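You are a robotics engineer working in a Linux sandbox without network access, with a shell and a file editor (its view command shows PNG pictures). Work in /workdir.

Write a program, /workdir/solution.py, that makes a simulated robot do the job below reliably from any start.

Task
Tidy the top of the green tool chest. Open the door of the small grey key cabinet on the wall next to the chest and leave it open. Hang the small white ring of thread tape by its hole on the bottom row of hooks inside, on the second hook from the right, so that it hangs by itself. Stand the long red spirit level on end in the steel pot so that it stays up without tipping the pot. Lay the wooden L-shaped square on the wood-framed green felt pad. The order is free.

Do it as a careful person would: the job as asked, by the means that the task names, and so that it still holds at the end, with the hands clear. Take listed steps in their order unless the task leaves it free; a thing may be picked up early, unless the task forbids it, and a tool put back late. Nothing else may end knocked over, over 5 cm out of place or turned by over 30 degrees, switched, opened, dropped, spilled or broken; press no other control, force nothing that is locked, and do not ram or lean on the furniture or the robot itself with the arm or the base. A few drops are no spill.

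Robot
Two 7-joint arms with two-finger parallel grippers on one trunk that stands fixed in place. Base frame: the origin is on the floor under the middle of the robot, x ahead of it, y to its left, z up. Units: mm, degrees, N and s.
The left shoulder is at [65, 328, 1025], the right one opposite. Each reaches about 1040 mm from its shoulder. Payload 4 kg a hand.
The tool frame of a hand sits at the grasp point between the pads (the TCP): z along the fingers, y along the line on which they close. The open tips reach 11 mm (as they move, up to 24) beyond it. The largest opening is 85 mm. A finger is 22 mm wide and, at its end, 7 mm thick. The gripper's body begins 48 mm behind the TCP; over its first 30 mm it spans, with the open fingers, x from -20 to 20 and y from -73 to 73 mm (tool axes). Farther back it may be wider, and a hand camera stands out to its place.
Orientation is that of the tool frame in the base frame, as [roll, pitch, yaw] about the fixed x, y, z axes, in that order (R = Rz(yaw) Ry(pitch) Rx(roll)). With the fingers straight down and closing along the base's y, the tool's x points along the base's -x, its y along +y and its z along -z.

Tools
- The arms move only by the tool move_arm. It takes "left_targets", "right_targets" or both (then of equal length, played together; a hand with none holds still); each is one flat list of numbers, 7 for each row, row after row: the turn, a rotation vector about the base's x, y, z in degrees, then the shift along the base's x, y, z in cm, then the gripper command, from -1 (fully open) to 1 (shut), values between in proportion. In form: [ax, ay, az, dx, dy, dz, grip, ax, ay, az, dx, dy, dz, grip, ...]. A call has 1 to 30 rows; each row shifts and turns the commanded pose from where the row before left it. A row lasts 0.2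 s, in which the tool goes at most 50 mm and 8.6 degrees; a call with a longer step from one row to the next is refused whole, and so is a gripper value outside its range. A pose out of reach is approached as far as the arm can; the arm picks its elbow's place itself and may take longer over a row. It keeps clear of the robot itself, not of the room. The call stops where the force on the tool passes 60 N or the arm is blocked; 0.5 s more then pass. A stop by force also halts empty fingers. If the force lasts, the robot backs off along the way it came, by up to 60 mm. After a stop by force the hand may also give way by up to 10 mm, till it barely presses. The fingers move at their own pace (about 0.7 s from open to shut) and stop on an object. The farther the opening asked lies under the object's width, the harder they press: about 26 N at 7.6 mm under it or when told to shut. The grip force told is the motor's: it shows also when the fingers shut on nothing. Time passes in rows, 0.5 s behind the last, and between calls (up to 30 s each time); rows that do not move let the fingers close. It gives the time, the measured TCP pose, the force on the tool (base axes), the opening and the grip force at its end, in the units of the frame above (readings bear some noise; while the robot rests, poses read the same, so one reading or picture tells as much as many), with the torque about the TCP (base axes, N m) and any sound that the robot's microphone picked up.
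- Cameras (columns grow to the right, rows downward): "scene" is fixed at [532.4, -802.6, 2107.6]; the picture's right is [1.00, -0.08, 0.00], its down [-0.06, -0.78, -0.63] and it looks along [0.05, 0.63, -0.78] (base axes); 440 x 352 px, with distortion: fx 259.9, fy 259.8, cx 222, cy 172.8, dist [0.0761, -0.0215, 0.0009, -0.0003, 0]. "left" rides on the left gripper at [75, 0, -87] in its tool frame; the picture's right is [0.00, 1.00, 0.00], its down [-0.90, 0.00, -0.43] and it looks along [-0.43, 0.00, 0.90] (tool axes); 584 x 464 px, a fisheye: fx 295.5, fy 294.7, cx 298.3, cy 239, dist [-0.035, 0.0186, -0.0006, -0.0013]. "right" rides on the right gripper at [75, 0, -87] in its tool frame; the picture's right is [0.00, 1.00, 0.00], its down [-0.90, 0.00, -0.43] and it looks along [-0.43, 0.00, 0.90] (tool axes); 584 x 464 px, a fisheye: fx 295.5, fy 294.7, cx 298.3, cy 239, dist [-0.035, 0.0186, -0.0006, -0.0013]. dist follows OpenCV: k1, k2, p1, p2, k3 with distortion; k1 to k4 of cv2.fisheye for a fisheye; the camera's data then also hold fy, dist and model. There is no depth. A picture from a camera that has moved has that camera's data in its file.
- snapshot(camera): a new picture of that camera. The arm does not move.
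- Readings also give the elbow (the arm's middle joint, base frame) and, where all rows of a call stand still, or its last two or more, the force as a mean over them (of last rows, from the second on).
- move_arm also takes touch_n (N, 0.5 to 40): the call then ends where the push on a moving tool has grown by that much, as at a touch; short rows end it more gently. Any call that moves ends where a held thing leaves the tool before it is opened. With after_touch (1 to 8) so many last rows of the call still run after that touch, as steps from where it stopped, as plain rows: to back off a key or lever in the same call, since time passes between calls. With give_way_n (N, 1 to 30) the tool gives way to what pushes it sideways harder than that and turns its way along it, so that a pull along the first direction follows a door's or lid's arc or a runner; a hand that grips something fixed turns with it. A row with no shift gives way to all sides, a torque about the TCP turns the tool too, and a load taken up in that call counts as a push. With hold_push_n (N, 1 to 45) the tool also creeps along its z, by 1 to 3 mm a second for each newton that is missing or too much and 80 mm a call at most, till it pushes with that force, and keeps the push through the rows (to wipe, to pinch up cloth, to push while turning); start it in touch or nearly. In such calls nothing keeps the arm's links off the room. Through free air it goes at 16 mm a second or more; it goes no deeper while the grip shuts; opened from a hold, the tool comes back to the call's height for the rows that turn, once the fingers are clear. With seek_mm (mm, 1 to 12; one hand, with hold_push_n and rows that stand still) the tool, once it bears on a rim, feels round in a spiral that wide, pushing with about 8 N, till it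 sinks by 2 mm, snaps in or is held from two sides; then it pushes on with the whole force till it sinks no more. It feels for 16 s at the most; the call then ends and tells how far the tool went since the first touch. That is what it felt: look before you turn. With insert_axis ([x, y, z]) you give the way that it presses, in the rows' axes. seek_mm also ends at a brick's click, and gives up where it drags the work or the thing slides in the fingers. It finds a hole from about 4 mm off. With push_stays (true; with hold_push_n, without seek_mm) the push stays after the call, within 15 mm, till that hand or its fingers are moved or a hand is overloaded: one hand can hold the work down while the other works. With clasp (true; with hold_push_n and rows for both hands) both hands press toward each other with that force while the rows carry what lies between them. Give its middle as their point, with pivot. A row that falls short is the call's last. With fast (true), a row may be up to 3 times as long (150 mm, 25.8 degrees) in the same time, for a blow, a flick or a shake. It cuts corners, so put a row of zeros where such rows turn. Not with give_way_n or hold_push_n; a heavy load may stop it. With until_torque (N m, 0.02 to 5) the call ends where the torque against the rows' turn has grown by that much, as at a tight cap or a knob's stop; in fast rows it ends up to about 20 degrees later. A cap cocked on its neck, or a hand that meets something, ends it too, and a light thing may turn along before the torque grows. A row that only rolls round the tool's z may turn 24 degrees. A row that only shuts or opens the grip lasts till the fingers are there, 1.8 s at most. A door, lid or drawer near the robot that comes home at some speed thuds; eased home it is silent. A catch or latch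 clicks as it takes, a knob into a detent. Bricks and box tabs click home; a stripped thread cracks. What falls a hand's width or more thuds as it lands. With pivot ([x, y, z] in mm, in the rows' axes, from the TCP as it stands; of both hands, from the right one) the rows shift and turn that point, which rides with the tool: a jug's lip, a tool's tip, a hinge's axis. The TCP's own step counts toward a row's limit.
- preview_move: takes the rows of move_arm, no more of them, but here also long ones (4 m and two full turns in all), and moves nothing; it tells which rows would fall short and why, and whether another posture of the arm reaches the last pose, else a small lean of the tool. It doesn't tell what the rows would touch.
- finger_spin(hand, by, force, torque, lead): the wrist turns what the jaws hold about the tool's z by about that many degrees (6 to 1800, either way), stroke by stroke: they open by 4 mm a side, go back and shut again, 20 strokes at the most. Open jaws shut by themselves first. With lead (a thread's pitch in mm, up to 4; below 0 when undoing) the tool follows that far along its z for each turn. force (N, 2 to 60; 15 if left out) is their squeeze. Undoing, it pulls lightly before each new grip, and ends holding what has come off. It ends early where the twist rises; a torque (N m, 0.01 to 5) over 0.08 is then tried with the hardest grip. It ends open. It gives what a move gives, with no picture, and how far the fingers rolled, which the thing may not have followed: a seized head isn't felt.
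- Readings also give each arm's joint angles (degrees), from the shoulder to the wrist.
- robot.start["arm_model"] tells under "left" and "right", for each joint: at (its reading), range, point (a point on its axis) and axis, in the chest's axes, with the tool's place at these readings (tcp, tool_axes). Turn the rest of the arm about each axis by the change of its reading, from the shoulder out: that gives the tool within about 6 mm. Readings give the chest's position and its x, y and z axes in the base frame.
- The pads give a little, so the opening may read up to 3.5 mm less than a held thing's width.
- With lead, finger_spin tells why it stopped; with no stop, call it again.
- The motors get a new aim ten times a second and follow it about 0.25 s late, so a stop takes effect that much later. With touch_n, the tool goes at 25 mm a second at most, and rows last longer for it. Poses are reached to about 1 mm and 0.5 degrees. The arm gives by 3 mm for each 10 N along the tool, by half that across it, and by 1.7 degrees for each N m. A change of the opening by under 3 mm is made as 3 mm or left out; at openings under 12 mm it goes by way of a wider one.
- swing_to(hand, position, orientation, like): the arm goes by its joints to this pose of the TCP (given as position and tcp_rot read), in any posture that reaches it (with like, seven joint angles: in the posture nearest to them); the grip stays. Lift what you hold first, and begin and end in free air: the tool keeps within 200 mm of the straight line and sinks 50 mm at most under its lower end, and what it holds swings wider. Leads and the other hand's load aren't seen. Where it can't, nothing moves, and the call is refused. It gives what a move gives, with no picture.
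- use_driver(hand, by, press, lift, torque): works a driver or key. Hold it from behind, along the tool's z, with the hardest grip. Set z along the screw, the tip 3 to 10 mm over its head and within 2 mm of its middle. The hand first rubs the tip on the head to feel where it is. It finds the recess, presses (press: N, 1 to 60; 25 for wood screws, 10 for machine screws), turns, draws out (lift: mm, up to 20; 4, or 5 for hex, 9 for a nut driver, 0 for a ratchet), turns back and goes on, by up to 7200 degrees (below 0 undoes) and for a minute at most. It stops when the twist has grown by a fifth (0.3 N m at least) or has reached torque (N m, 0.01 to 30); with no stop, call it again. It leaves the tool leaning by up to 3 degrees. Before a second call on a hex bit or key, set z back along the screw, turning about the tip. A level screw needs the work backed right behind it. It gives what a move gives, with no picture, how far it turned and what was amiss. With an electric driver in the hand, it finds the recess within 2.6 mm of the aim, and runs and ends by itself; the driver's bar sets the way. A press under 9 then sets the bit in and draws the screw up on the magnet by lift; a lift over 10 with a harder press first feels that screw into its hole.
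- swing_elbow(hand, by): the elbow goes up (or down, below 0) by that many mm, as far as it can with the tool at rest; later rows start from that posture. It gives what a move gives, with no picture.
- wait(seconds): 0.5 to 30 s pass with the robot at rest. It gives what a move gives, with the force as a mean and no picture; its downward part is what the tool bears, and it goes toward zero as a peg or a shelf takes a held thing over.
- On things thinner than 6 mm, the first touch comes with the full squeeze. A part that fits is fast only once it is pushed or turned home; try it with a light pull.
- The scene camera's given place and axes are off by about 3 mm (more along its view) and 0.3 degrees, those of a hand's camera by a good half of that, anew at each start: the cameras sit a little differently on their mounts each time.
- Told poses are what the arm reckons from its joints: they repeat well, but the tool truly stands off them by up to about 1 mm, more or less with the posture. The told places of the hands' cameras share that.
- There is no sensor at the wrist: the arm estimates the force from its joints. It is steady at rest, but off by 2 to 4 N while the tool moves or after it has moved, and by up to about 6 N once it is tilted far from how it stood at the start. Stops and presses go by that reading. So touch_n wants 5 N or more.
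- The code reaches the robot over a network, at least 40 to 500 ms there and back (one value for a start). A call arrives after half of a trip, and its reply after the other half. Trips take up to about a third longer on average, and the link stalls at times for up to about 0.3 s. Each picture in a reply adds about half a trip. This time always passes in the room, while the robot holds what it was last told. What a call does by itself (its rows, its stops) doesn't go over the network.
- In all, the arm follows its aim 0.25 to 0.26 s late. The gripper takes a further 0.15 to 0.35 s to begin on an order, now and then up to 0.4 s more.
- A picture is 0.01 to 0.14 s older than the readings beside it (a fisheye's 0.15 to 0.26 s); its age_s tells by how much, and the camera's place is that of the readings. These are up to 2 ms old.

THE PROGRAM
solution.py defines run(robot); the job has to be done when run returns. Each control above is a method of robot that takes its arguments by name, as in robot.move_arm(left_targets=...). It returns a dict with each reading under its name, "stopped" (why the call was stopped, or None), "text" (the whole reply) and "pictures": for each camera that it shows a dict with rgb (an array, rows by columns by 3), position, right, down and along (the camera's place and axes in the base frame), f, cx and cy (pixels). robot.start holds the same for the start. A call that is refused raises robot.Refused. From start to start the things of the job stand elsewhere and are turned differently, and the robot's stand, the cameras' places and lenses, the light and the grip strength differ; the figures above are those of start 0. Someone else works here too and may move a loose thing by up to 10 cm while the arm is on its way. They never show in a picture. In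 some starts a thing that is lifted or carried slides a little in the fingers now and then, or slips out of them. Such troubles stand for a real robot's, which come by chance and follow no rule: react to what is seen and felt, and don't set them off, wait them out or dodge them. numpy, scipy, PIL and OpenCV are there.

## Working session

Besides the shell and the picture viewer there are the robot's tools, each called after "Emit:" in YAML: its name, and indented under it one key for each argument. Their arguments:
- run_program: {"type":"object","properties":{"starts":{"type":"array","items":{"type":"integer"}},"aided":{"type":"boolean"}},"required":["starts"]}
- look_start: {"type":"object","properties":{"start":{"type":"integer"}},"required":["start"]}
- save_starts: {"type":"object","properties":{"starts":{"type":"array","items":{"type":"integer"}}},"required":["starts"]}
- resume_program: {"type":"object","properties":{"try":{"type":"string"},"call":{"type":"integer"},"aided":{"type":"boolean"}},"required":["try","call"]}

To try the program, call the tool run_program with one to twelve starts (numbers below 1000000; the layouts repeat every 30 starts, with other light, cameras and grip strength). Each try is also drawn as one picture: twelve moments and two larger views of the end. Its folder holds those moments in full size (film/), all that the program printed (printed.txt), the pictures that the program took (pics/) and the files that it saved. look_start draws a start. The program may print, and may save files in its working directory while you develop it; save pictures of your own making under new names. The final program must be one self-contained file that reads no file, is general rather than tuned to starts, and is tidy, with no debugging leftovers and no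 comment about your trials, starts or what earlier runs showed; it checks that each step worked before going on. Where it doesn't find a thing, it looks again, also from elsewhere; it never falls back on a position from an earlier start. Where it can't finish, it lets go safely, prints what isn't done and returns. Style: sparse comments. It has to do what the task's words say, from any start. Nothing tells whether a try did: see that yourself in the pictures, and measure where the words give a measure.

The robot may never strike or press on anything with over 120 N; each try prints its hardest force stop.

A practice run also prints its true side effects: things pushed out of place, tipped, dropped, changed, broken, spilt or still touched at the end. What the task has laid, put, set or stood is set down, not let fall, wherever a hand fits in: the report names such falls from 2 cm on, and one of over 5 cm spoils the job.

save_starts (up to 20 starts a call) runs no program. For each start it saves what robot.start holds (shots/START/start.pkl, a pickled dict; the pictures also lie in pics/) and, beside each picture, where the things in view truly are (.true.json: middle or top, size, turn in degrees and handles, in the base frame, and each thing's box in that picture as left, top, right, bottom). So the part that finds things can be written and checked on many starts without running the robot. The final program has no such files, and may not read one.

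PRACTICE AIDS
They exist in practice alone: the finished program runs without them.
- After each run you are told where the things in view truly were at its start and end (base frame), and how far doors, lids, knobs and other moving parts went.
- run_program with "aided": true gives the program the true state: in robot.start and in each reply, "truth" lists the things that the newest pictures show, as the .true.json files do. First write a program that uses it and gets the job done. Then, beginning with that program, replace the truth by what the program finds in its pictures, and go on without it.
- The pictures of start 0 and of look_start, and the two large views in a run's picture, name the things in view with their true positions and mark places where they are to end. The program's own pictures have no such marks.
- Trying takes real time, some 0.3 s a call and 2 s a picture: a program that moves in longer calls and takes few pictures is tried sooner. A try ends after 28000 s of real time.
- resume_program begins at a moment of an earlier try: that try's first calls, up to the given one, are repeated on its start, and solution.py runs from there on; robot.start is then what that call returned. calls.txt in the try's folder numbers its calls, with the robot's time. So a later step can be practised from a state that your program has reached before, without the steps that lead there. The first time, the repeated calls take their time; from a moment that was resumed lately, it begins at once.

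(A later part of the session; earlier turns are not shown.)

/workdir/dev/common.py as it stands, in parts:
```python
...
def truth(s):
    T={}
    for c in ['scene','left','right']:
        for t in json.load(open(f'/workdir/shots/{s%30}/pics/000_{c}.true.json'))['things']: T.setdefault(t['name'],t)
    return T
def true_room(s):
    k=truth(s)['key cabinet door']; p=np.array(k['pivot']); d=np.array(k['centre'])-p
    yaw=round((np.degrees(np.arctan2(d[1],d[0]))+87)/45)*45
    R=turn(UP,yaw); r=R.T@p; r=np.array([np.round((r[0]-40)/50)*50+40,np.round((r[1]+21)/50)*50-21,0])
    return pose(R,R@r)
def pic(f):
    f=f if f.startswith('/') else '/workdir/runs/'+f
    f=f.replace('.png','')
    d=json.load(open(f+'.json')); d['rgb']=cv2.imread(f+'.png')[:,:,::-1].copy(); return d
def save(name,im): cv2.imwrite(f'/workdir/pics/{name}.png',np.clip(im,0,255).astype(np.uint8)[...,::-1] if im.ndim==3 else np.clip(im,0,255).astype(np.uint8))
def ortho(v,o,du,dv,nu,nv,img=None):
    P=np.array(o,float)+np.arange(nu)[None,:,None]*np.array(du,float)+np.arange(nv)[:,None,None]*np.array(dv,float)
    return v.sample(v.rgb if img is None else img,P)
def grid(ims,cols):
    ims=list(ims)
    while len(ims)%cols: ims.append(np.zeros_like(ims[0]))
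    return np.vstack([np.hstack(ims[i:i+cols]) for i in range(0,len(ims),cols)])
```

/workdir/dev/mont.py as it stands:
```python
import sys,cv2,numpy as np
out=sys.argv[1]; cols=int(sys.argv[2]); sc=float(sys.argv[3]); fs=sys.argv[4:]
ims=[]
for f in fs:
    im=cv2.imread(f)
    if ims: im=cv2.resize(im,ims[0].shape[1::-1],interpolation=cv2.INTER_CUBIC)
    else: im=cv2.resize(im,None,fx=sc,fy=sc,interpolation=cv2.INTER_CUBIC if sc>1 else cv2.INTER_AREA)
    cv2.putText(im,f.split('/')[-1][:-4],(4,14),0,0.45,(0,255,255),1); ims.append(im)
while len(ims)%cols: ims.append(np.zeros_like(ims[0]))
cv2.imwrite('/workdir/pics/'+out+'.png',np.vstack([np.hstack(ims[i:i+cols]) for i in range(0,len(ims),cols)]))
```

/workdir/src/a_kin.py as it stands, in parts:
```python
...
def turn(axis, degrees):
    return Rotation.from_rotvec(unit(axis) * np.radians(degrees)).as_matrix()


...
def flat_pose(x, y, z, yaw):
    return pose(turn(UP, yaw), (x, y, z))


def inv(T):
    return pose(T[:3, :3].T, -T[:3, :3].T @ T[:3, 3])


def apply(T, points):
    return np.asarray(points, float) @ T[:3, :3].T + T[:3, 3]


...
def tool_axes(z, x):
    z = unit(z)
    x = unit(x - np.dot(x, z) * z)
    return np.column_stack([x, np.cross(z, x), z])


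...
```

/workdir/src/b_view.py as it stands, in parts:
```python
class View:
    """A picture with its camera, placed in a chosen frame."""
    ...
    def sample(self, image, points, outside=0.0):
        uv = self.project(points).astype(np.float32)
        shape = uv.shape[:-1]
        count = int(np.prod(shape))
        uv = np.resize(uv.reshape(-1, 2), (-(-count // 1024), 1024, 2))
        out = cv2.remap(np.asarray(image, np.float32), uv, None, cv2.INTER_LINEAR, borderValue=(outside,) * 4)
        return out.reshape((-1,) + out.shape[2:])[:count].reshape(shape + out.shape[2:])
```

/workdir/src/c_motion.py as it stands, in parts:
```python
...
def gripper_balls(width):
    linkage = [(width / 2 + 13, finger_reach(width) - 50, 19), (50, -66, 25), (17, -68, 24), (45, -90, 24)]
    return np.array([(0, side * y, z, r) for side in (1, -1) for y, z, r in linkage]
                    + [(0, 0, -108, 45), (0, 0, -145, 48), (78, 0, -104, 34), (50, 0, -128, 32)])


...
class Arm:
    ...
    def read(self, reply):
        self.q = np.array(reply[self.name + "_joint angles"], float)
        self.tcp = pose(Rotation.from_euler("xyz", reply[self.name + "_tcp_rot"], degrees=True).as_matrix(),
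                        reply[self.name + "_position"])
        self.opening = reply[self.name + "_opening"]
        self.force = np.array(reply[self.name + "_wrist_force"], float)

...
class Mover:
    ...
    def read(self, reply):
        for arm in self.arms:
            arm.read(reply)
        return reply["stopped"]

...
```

View /workdir/pics/a.png

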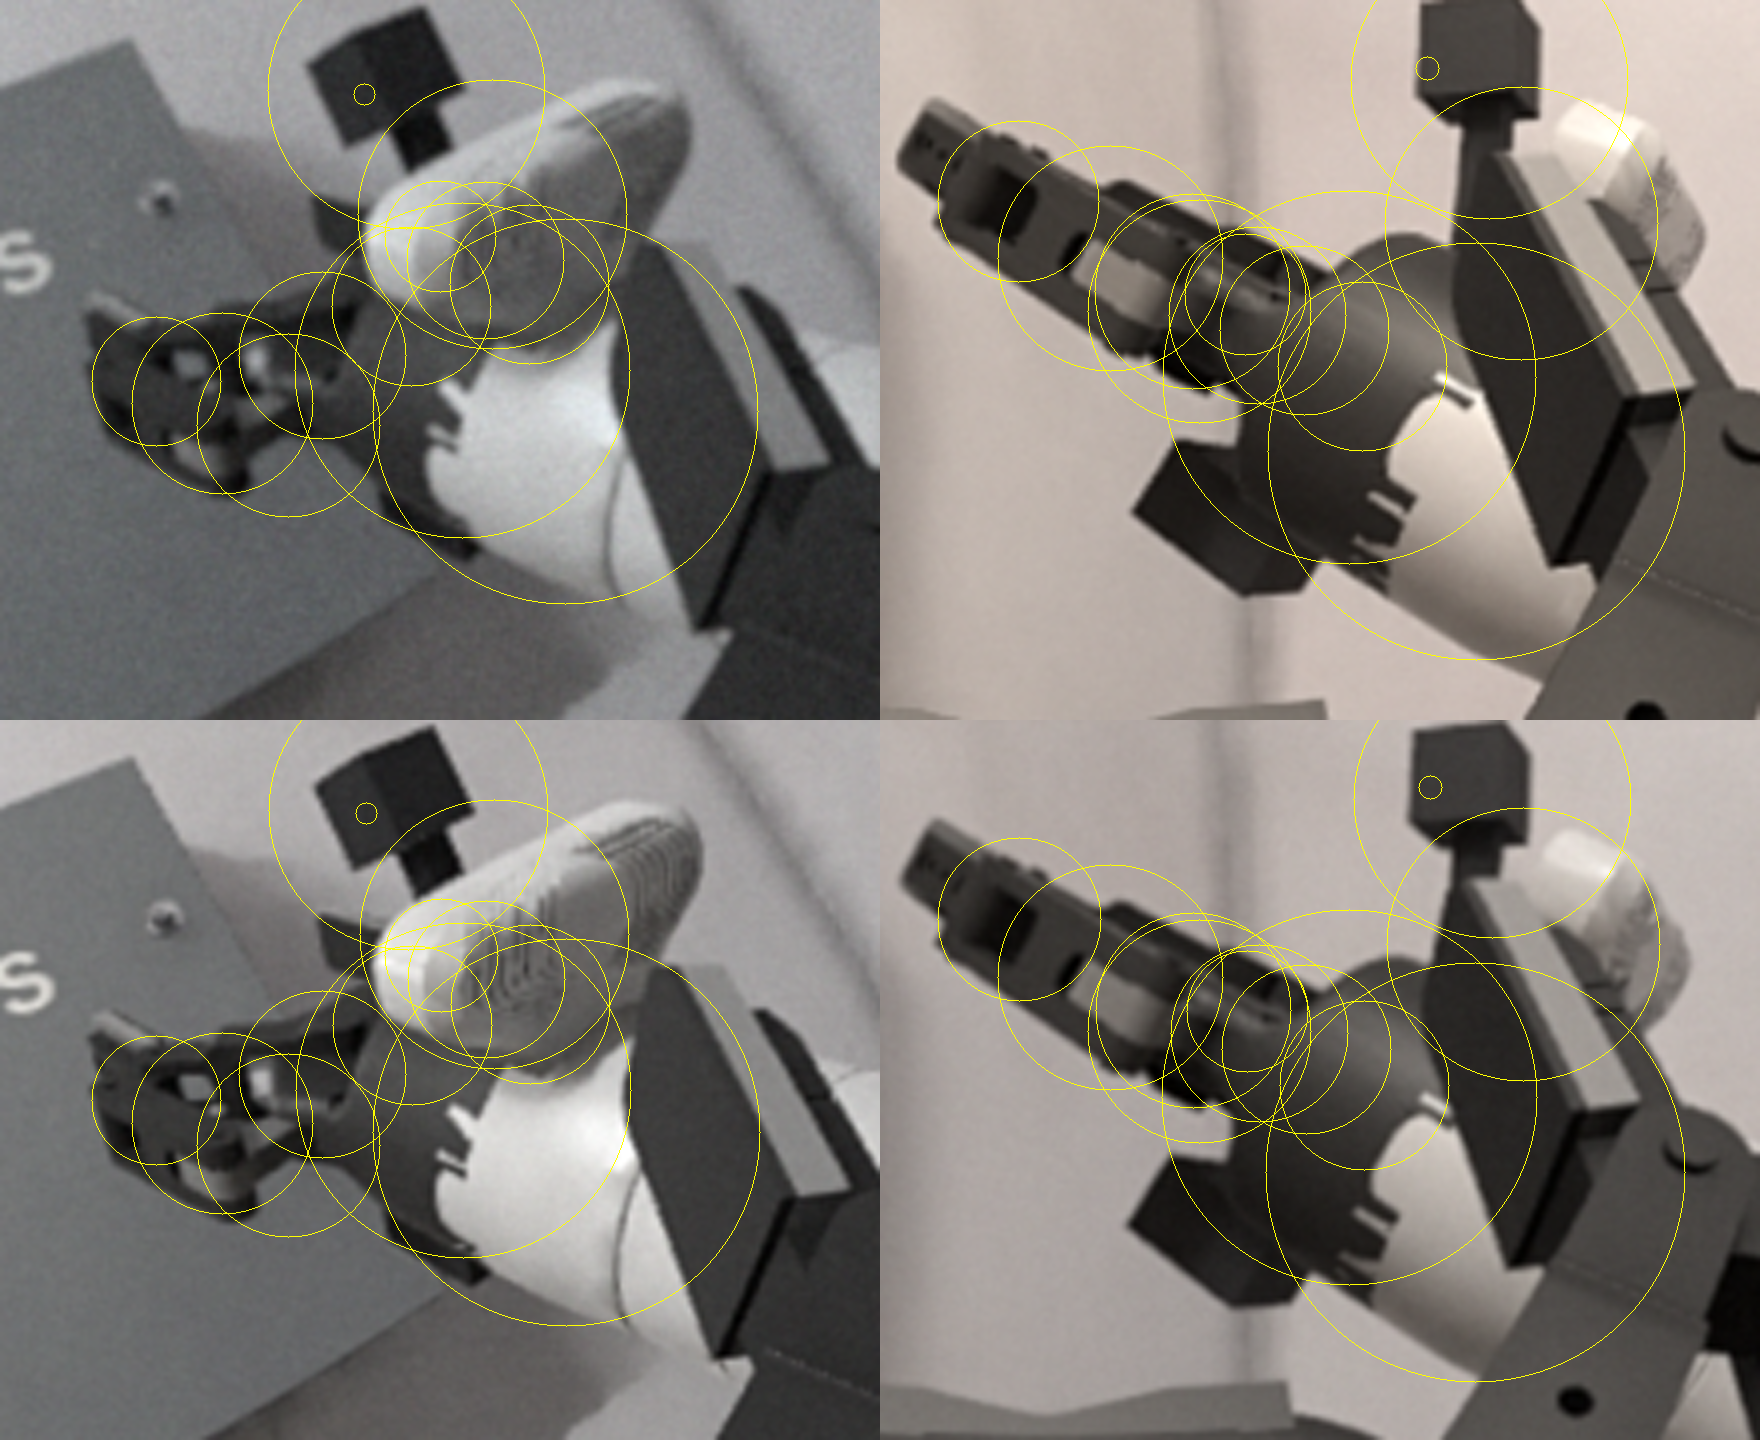

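```bash
cd /workdir && python - <<'E'
import re
s=open('src/c_motion.py').read()
s=s.replace("""                    + [(0, 0, -108, 45), (0, 0, -145, 48), (78, 0, -104, 34), (50, 0, -128, 32)])""","""                    + [(-38, 0, -100, 29), (55, 27, -148, 27), (55, -27, -148, 27), (0, 0, -108, 42), (0, 0, -145, 47),
                       (80, 0, -100, 25), (48, 0, -112, 22)])""")
open('src/c_motion.py','w').write(s)
E
python - <<'E'
exec(open('/workdir/dev/common.py').read())
for k,t in truth(0).items(): print(t)
E
ls runs/012_start0/pics/*.png runs/011_start0/pics/*.png | cut -d/ -f2,4 | tr '\n' ' '; python dev/mont.py m0 3 1 $(ls runs/012_start0/pics/*right.png | tail -6)
```

```text
{'name': 'key cabinet door', 'centre': [791.0, 196.0, 1480.0], 'handles': [[841.0, 100.0, 1444.0]], 'moves': 'turns', 'axis': [0.0, 0.0, -1.0], 'pivot': [680.0, 296.0, 1480.0], 'now': 0.0, 'shut_open': [0.0, 105.0], 'box': [235, 25, 307, 128]}
{'name': 'thread tape', 'centre': [863.0, -141.0, 968.0], 'size': [54.0, 54.0, 16.0], 'yaw': 45.0, 'tilt': 0, 'foot_top_z': [960.0, 976.0], 'box': [272, 204, 282, 215]}
{'name': 'spirit level', 'centre': [718.0, -428.0, 986.0], 'size': [450.0, 22.0, 52.0], 'yaw': 45.0, 'tilt': 0, 'foot_top_z': [960.0, 1012.0], 'box': [222, 226, 290, 317]}
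{'name': 'stick pot', 'centre': [750.0, -190.0, 1025.0], 'size': [70.0, 67.0, 130.0], 'yaw': 99.0, 'tilt': 0, 'foot_top_z': [960.0, 1090.0], 'box': [249, 199, 267, 226]}
{'name': 'clamping square', 'centre': [610.0, -379.0, 969.0], 'size': [120.0, 120.0, 18.0], 'yaw': 170.0, 'tilt': 0, 'foot_top_z': [960.0, 978.0], 'box': [219, 244, 246, 275]}
{'name': 'felted display panel', 'centre': [969.0, -219.0, 969.0], 'size': [180.0, 130.0, 18.0], 'yaw': 45.0, 'tilt': 0, 'foot_top_z': [960.0, 978.0], 'box': [280, 202, 324, 244]}
{'name': 'first aid cabinet door', 'centre': [416.0, 486.0, 1480.0], 'handles': [[488.0, 369.0, 1434.0]], 'moves': 'turns', 'axis': [0.0, 0.0, -1.0], 'pivot': [284.0, 607.0, 1480.0], 'now': 0.0, 'shut_open': [0.0, 105.0], 'box': [143, -9, 208, 105]}
{'name': 'top tool cabinet drawer', 'centre': [729.0, -305.0, 872.0], 'handles': [[614.0, -190.0, 912.0]], 'moves': 'slides', 'axis': [-0.71, 0.71, 0.0], 'now': 0.0, 'shut_open': [0.0, 375.0], 'box': [186, 189, 265, 272]}
011_start0/000_left.png 011_start0/000_right.png 011_start0/000_scene.png 011_start0/013_right.png 011_start0/017_right.png 011_start0/019_right.png 011_start0/022_right.png 011_start0/024_right.png 011_start0/034_right.png 011_start0/040_right.png 011_start0/047_right.png 011_start0/050_right.png 011_start0/054_right.png 011_start0/063_right.png 011_start0/067_right.png 011_start0/068_scene.png 012_start0/075_right.png 012_start0/076_right.png 012_start0/080_right.png 012_start0/085_right.png 012_start0/090_right.png 012_start0/096_right.png 012_start0/101_right.png 012_start0/107_right.png 012_start0/114_right.png 012_start0/119_right.png 
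```

View /workdir/pics/m0.png

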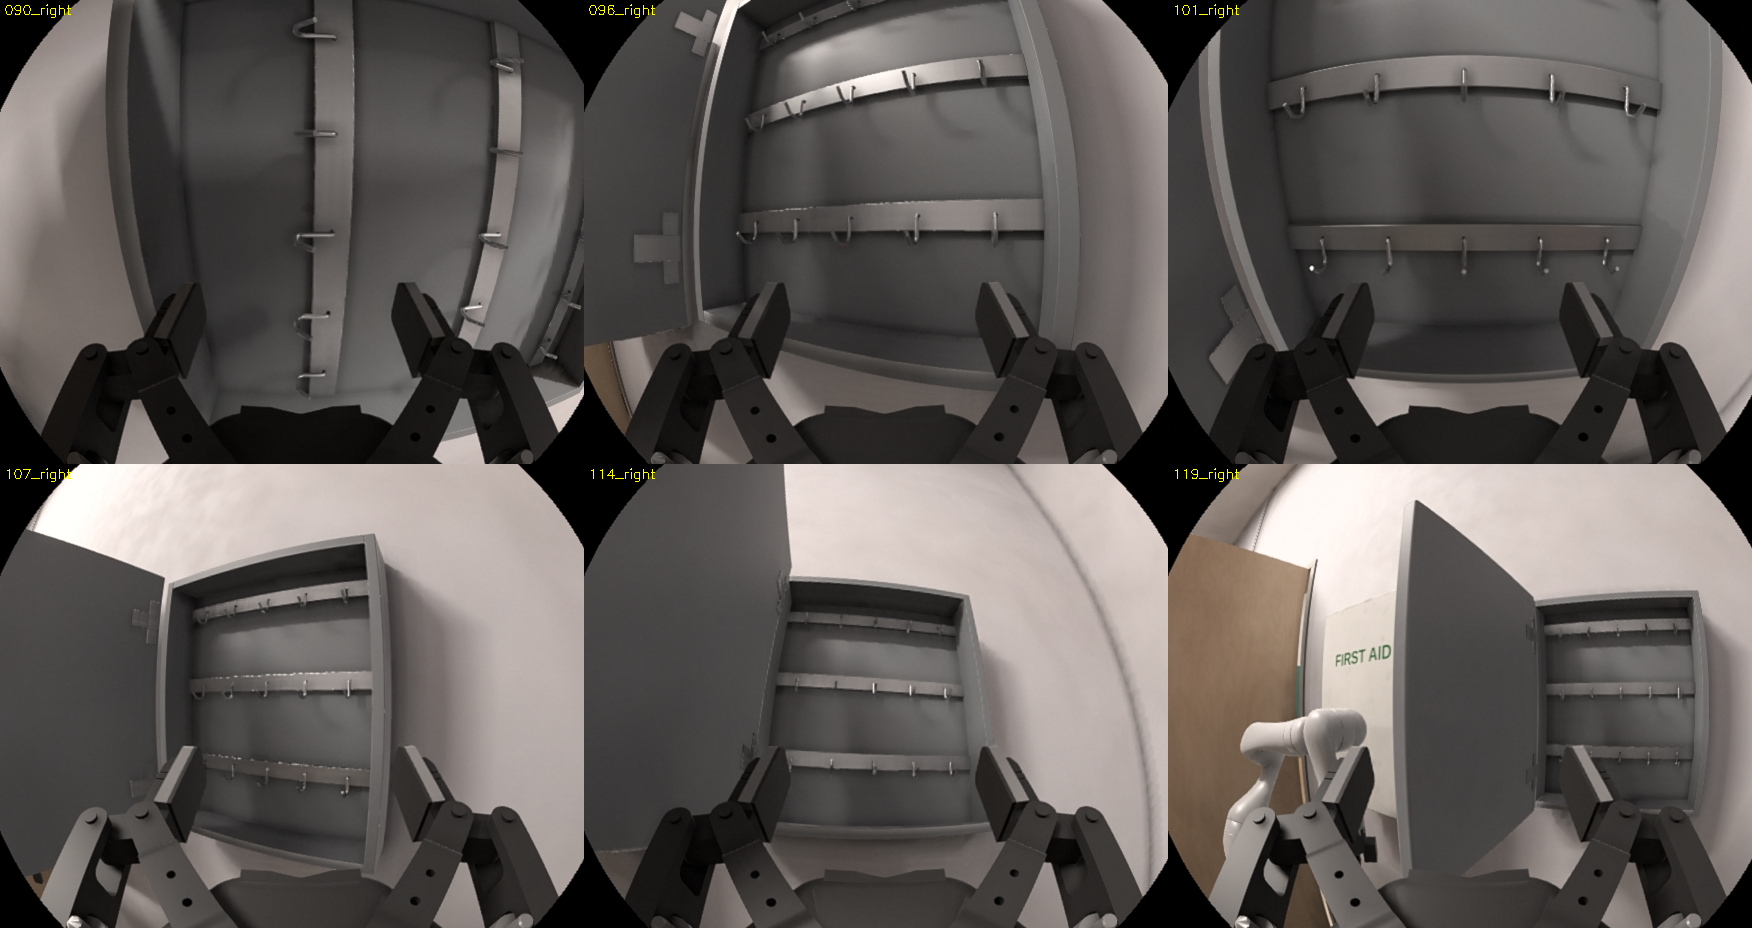

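```bash
cd /workdir && cat > dev/t9.py <<'E'
exec(open('/workdir/dev/common.py').read())
np.set_printoptions(precision=2)
for s,run in [(0,'005_start0')]+[(s,f'013_start{s}') for s in (1,4,7,14,19,27)]:
    T=truth(s); room=true_room(s)
    for f in sorted(glob.glob(f'/workdir/runs/{run}/pics/*.png'))[3:5]:
        v=View(pic(f)); rgb=v.rgb
        ok=rgb.min(2)>25
        wb=np.median(rgb[ok]/rgb[ok].mean(1,keepdims=True),0)
        def col(name,pts):
            if name not in T: return 'n/a'
            t=T[name]; P=flat_pose(*t['centre'],t['yaw'])
            return np.median(v.sample(rgb/wb,apply(P,pts)),0).astype(int)
        xs=np.linspace(-1,1,9)
        mat=np.median(v.sample(rgb/wb,apply(room,[(-390+250*a,-560+150*b,960) for a in xs for b in xs])),0).astype(int)
        print(s,f[-13:-4],wb,'mat',mat,'red',col('spirit level',[(200*x,0,26) for x in xs]),'tape',col('thread tape',[(20*np.cos(3*x),20*np.sin(3*x),8) for x in xs]),
          'felt',col('felted display panel',[(70*x,0,9) for x in xs]),'frame',col('felted display panel',[(70*x,y,9) for x in xs for y in (61,-61)]),'sq',col('clamping square',[(45*x,-45,9) for x in xs]+[(-45,45*x,9) for x in xs]))
print([k for s in range(30) for k in truth(s) if 'ham' in k])
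for s in range(30):
    t=truth(s); r=inv(true_room(s)); y0=np.degrees(np.arctan2(r[1,0],r[0,0]))
    print(s,*[(k.split()[-1][:4],apply(r,t[k]['centre'])[:2].round().astype(int).tolist(),int((t[k]['yaw']+y0)%360)) for k in ('spirit level','stick pot','clamping square','felted display panel') if k in t])
E
python dev/t9.py
```

```text
0 006_right [1.05 0.99 0.96] mat [46 45 44] red [178  74  69] tape [51 53 55] felt [ 87 104  93] frame [206 194 175] sq [149 128 108]
0 010_right [1.05 0.99 0.96] mat [41 38 37] red [164  63  59] tape [218 219 216] felt [69 86 76] frame [175 162 146] sq [42 41 40]
1 005_right [1.06 0.99 0.95] mat [27 26 25] red [126  47  43] tape [30 29 28] felt [40 51 44] frame [105  99  85] sq [31 31 31]
1 008_right [1.07 0.99 0.95] mat [24 22 21] red [112  43  40] tape [122 124 120] felt [47 58 51] frame [114 109  95] sq [0 0 0]
4 005_right [1.08 0.98 0.94] mat [37 35 34] red [136  59  56] tape [38 36 36] felt [61 78 68] frame [194 180 158] sq [176 156 134]
4 008_right [1.08 0.98 0.94] mat [33 33 32] red [138  54  50] tape [131 131 128] felt [36 48 42] frame [141 127 110] sq [18 17 17]
7 /005_left [1.01 1.   0.99] mat [21 21 21] red [106  45  43] tape [18 21 20] felt [39 51 44] frame [98 93 80] sq [136 120 100]
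7 /008_left [1.02 1.   0.98] mat [22 21 21] red [102  38  36] tape [98 98 96] felt [36 46 39] frame [102  93  79] sq [24 24 24]
14 005_right [1.02 0.99 1.  ] mat [33 32 31] red [136  51  50] tape [49 48 48] felt [42 54 47] frame [141 127 109] sq [32 31 30]
14 008_right [1.02 0.99 0.99] mat [25 24 24] red [118  46  44] tape [113 112 108] felt [47 59 52] frame [151 137 118] sq [40 36 34]
19 /006_left [1.04 0.99 0.98] mat [35 35 33] red [137  58  53] tape [33 32 32] felt [57 71 63] frame [164 153 137] sq [25 25 25]
19 /010_left [1.04 0.99 0.98] mat [36 35 35] red [146  59  54] tape [132 131 128] felt [59 74 66] frame [168 154 134] sq [60 51 46]
27 005_right [1.13 0.97 0.9 ] mat [38 36 35] red [154  59  55] tape [39 36 35] felt [64 80 70] frame [163 157 138] sq [46 45 44]
27 008_right [1.13 0.97 0.89] mat [32 31 29] red [137  55  51] tape [130 128 125] felt [34 46 38] frame [123 115 101] sq [0 0 0]
[]
0 ('leve', [-485, -539], 360) ('pot', [-294, -394], 53) ('squa', [-527, -428], 125) ('pane', [-160, -569], 360)
1 ('leve', [-485, -539], 360) ('pot', [-280, -411], 51) ('squa', [-633, -427], 25) ('pane', [-239, -680], 210)
2 ('leve', [-485, -539], 360) ('pot', [-289, -442], 251) ('squa', [-443, -427], 114) ('pane', [-179, -634], 181)
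3 ('leve', [-485, -539], 360) ('pot', [-276, -404], 185) ('squa', [-403, -411], 259) ('pane', [-160, -631], 278)
4 ('leve', [-485, -539], 0) ('pot', [-284, -389], 47) ('squa', [-591, -419], 179) ('pane', [-160, -569], 0)
5 ('leve', [-485, -539], 360) ('pot', [-300, -443], 39) ('squa', [-563, -431], 11) ('pane', [-216, -653], 166)
6 ('leve', [-485, -539], 0) ('pot', [-260, -452], 83) ('squa', [-485, -420], 179) ('pane', [-160, -569], 0)
7 ('leve', [-485, -539], 0) ('pot', [-323, -461], 94) ('squa', [-451, -415], 201) ('pane', [-167, -660], 340)
8 ('leve', [-485, -539], 360) ('pot', [-268, -382], 255) ('squa', [-509, -413], 349) ('pane', [-159, -569], 360)
9 ('leve', [-485, -539], 360) ('pot', [-277, -372], 280) ('squa', [-485, -408], 101) ('pane', [-226, -661], 277)
10 ('leve', [-485, -539], 360) ('pot', [-281, -405], 323) ('squa', [-449, -422], 84) ('pane', [-232, -656], 199)
11 ('leve', [-485, -539], 360) ('pot', [-411, -392], 176) ('squa', [-609, -424], 83) ('pane', [-250, -693], 168)
12 ('leve', [-485, -539], 360) ('pot', [-408, -373], 314) ('squa', [-578, -403], 276) ('pane', [-229, -671], 209)
13 ('leve', [-495, -512], 181) ('pot', [-267, -425], 41) ('squa', [-474, -403], 29) ('pane', [-255, -695], 182)
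14 ('leve', [-485, -539], 360) ('pot', [-279, -444], 150) ('squa', [-413, -403], 264) ('pane', [-277, -678], 265)
15 ('leve', [-485, -539], 360) ('pot', [-292, -435], 127) ('squa', [-440, -402], 88) ('pane', [-160, -569], 360)
16 ('leve', [-485, -539], 360) ('pot', [-323, -428], 273) ('squa', [-471, -418], 337) ('pane', [-160, -569], 360)
17 ('leve', [-485, -539], 360) ('pot', [-283, -407], 191) ('squa', [-426, -444], 269) ('pane', [-235, -675], 256)
18 ('leve', [-490, -571], 187) ('pot', [-342, -457], 1) ('squa', [-537, -422], 219) ('pane', [-165, -637], 87)
19 ('leve', [-485, -539], 0) ('pot', [-393, -414], 154) ('squa', [-551, -422], 359) ('pane', [-172, -672], 193)
20 ('leve', [-485, -539], 360) ('pot', [-290, -383], 270) ('squa', [-546, -435], 281) ('pane', [-159, -569], 360)
21 ('leve', [-495, -561], 187) ('pot', [-265, -370], 105) ('squa', [-603, -414], 97) ('pane', [-159, -569], 360)
22 ('leve', [-485, -539], 360) ('pot', [-289, -403], 70) ('squa', [-408, -441], 360) ('pane', [-225, -681], 155)
23 ('leve', [-485, -539], 0) ('pot', [-257, -428], 91) ('squa', [-523, -432], 338) ('pane', [-160, -569], 0)
24 ('leve', [-485, -539], 360) ('pot', [-392, -472], 80) ('squa', [-569, -404], 25) ('pane', [-189, -666], 149)
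25 ('leve', [-485, -539], 360) ('pot', [-278, -437], 80) ('squa', [-438, -396], 69) ('pane', [-159, -569], 360)
26 ('leve', [-485, -539], 360) ('pot', [-273, -456], 307) ('squa', [-474, -414], 53) ('pane', [-254, -680], 98)
27 ('leve', [-485, -539], 0) ('pot', [-444, -408], 1) ('squa', [-588, -402], 272) ('pane', [-160, -569], 0)
28 ('leve', [-485, -539], 360) ('pot', [-307, -405], 246) ('squa', [-517, -417], 107) ('pane', [-170, -648], 262)
29 ('leve', [-485, -539], 360) ('pot', [-290, -458], 222) ('squa', [-452, -419], 117) ('pane', [-225, -657], 266)
```

```bash
cd /workdir && cat > dev/t10.py <<'E'
exec(open('/workdir/dev/common.py').read())
ims=[]
for run,i in [('005_start0',3),('013_start1',3),('013_start4',3),('013_start7',3),('013_start14',5),('013_start19',4),('013_start27',3),('013_start27',4),('013_start4',4)]:
    s=int(run.split('start')[1]); f=sorted(glob.glob(f'/workdir/runs/{run}/pics/*.png'))[i]
    v=View(pic(f),true_room(s))
    ims.append(ortho(v,(-20,-820,978),(-1.3,0,0),(0,1.3,0),580,400)*1.4)
save('a',grid(ims,3))
E
python dev/t10.py
```

```text
(no output)
```

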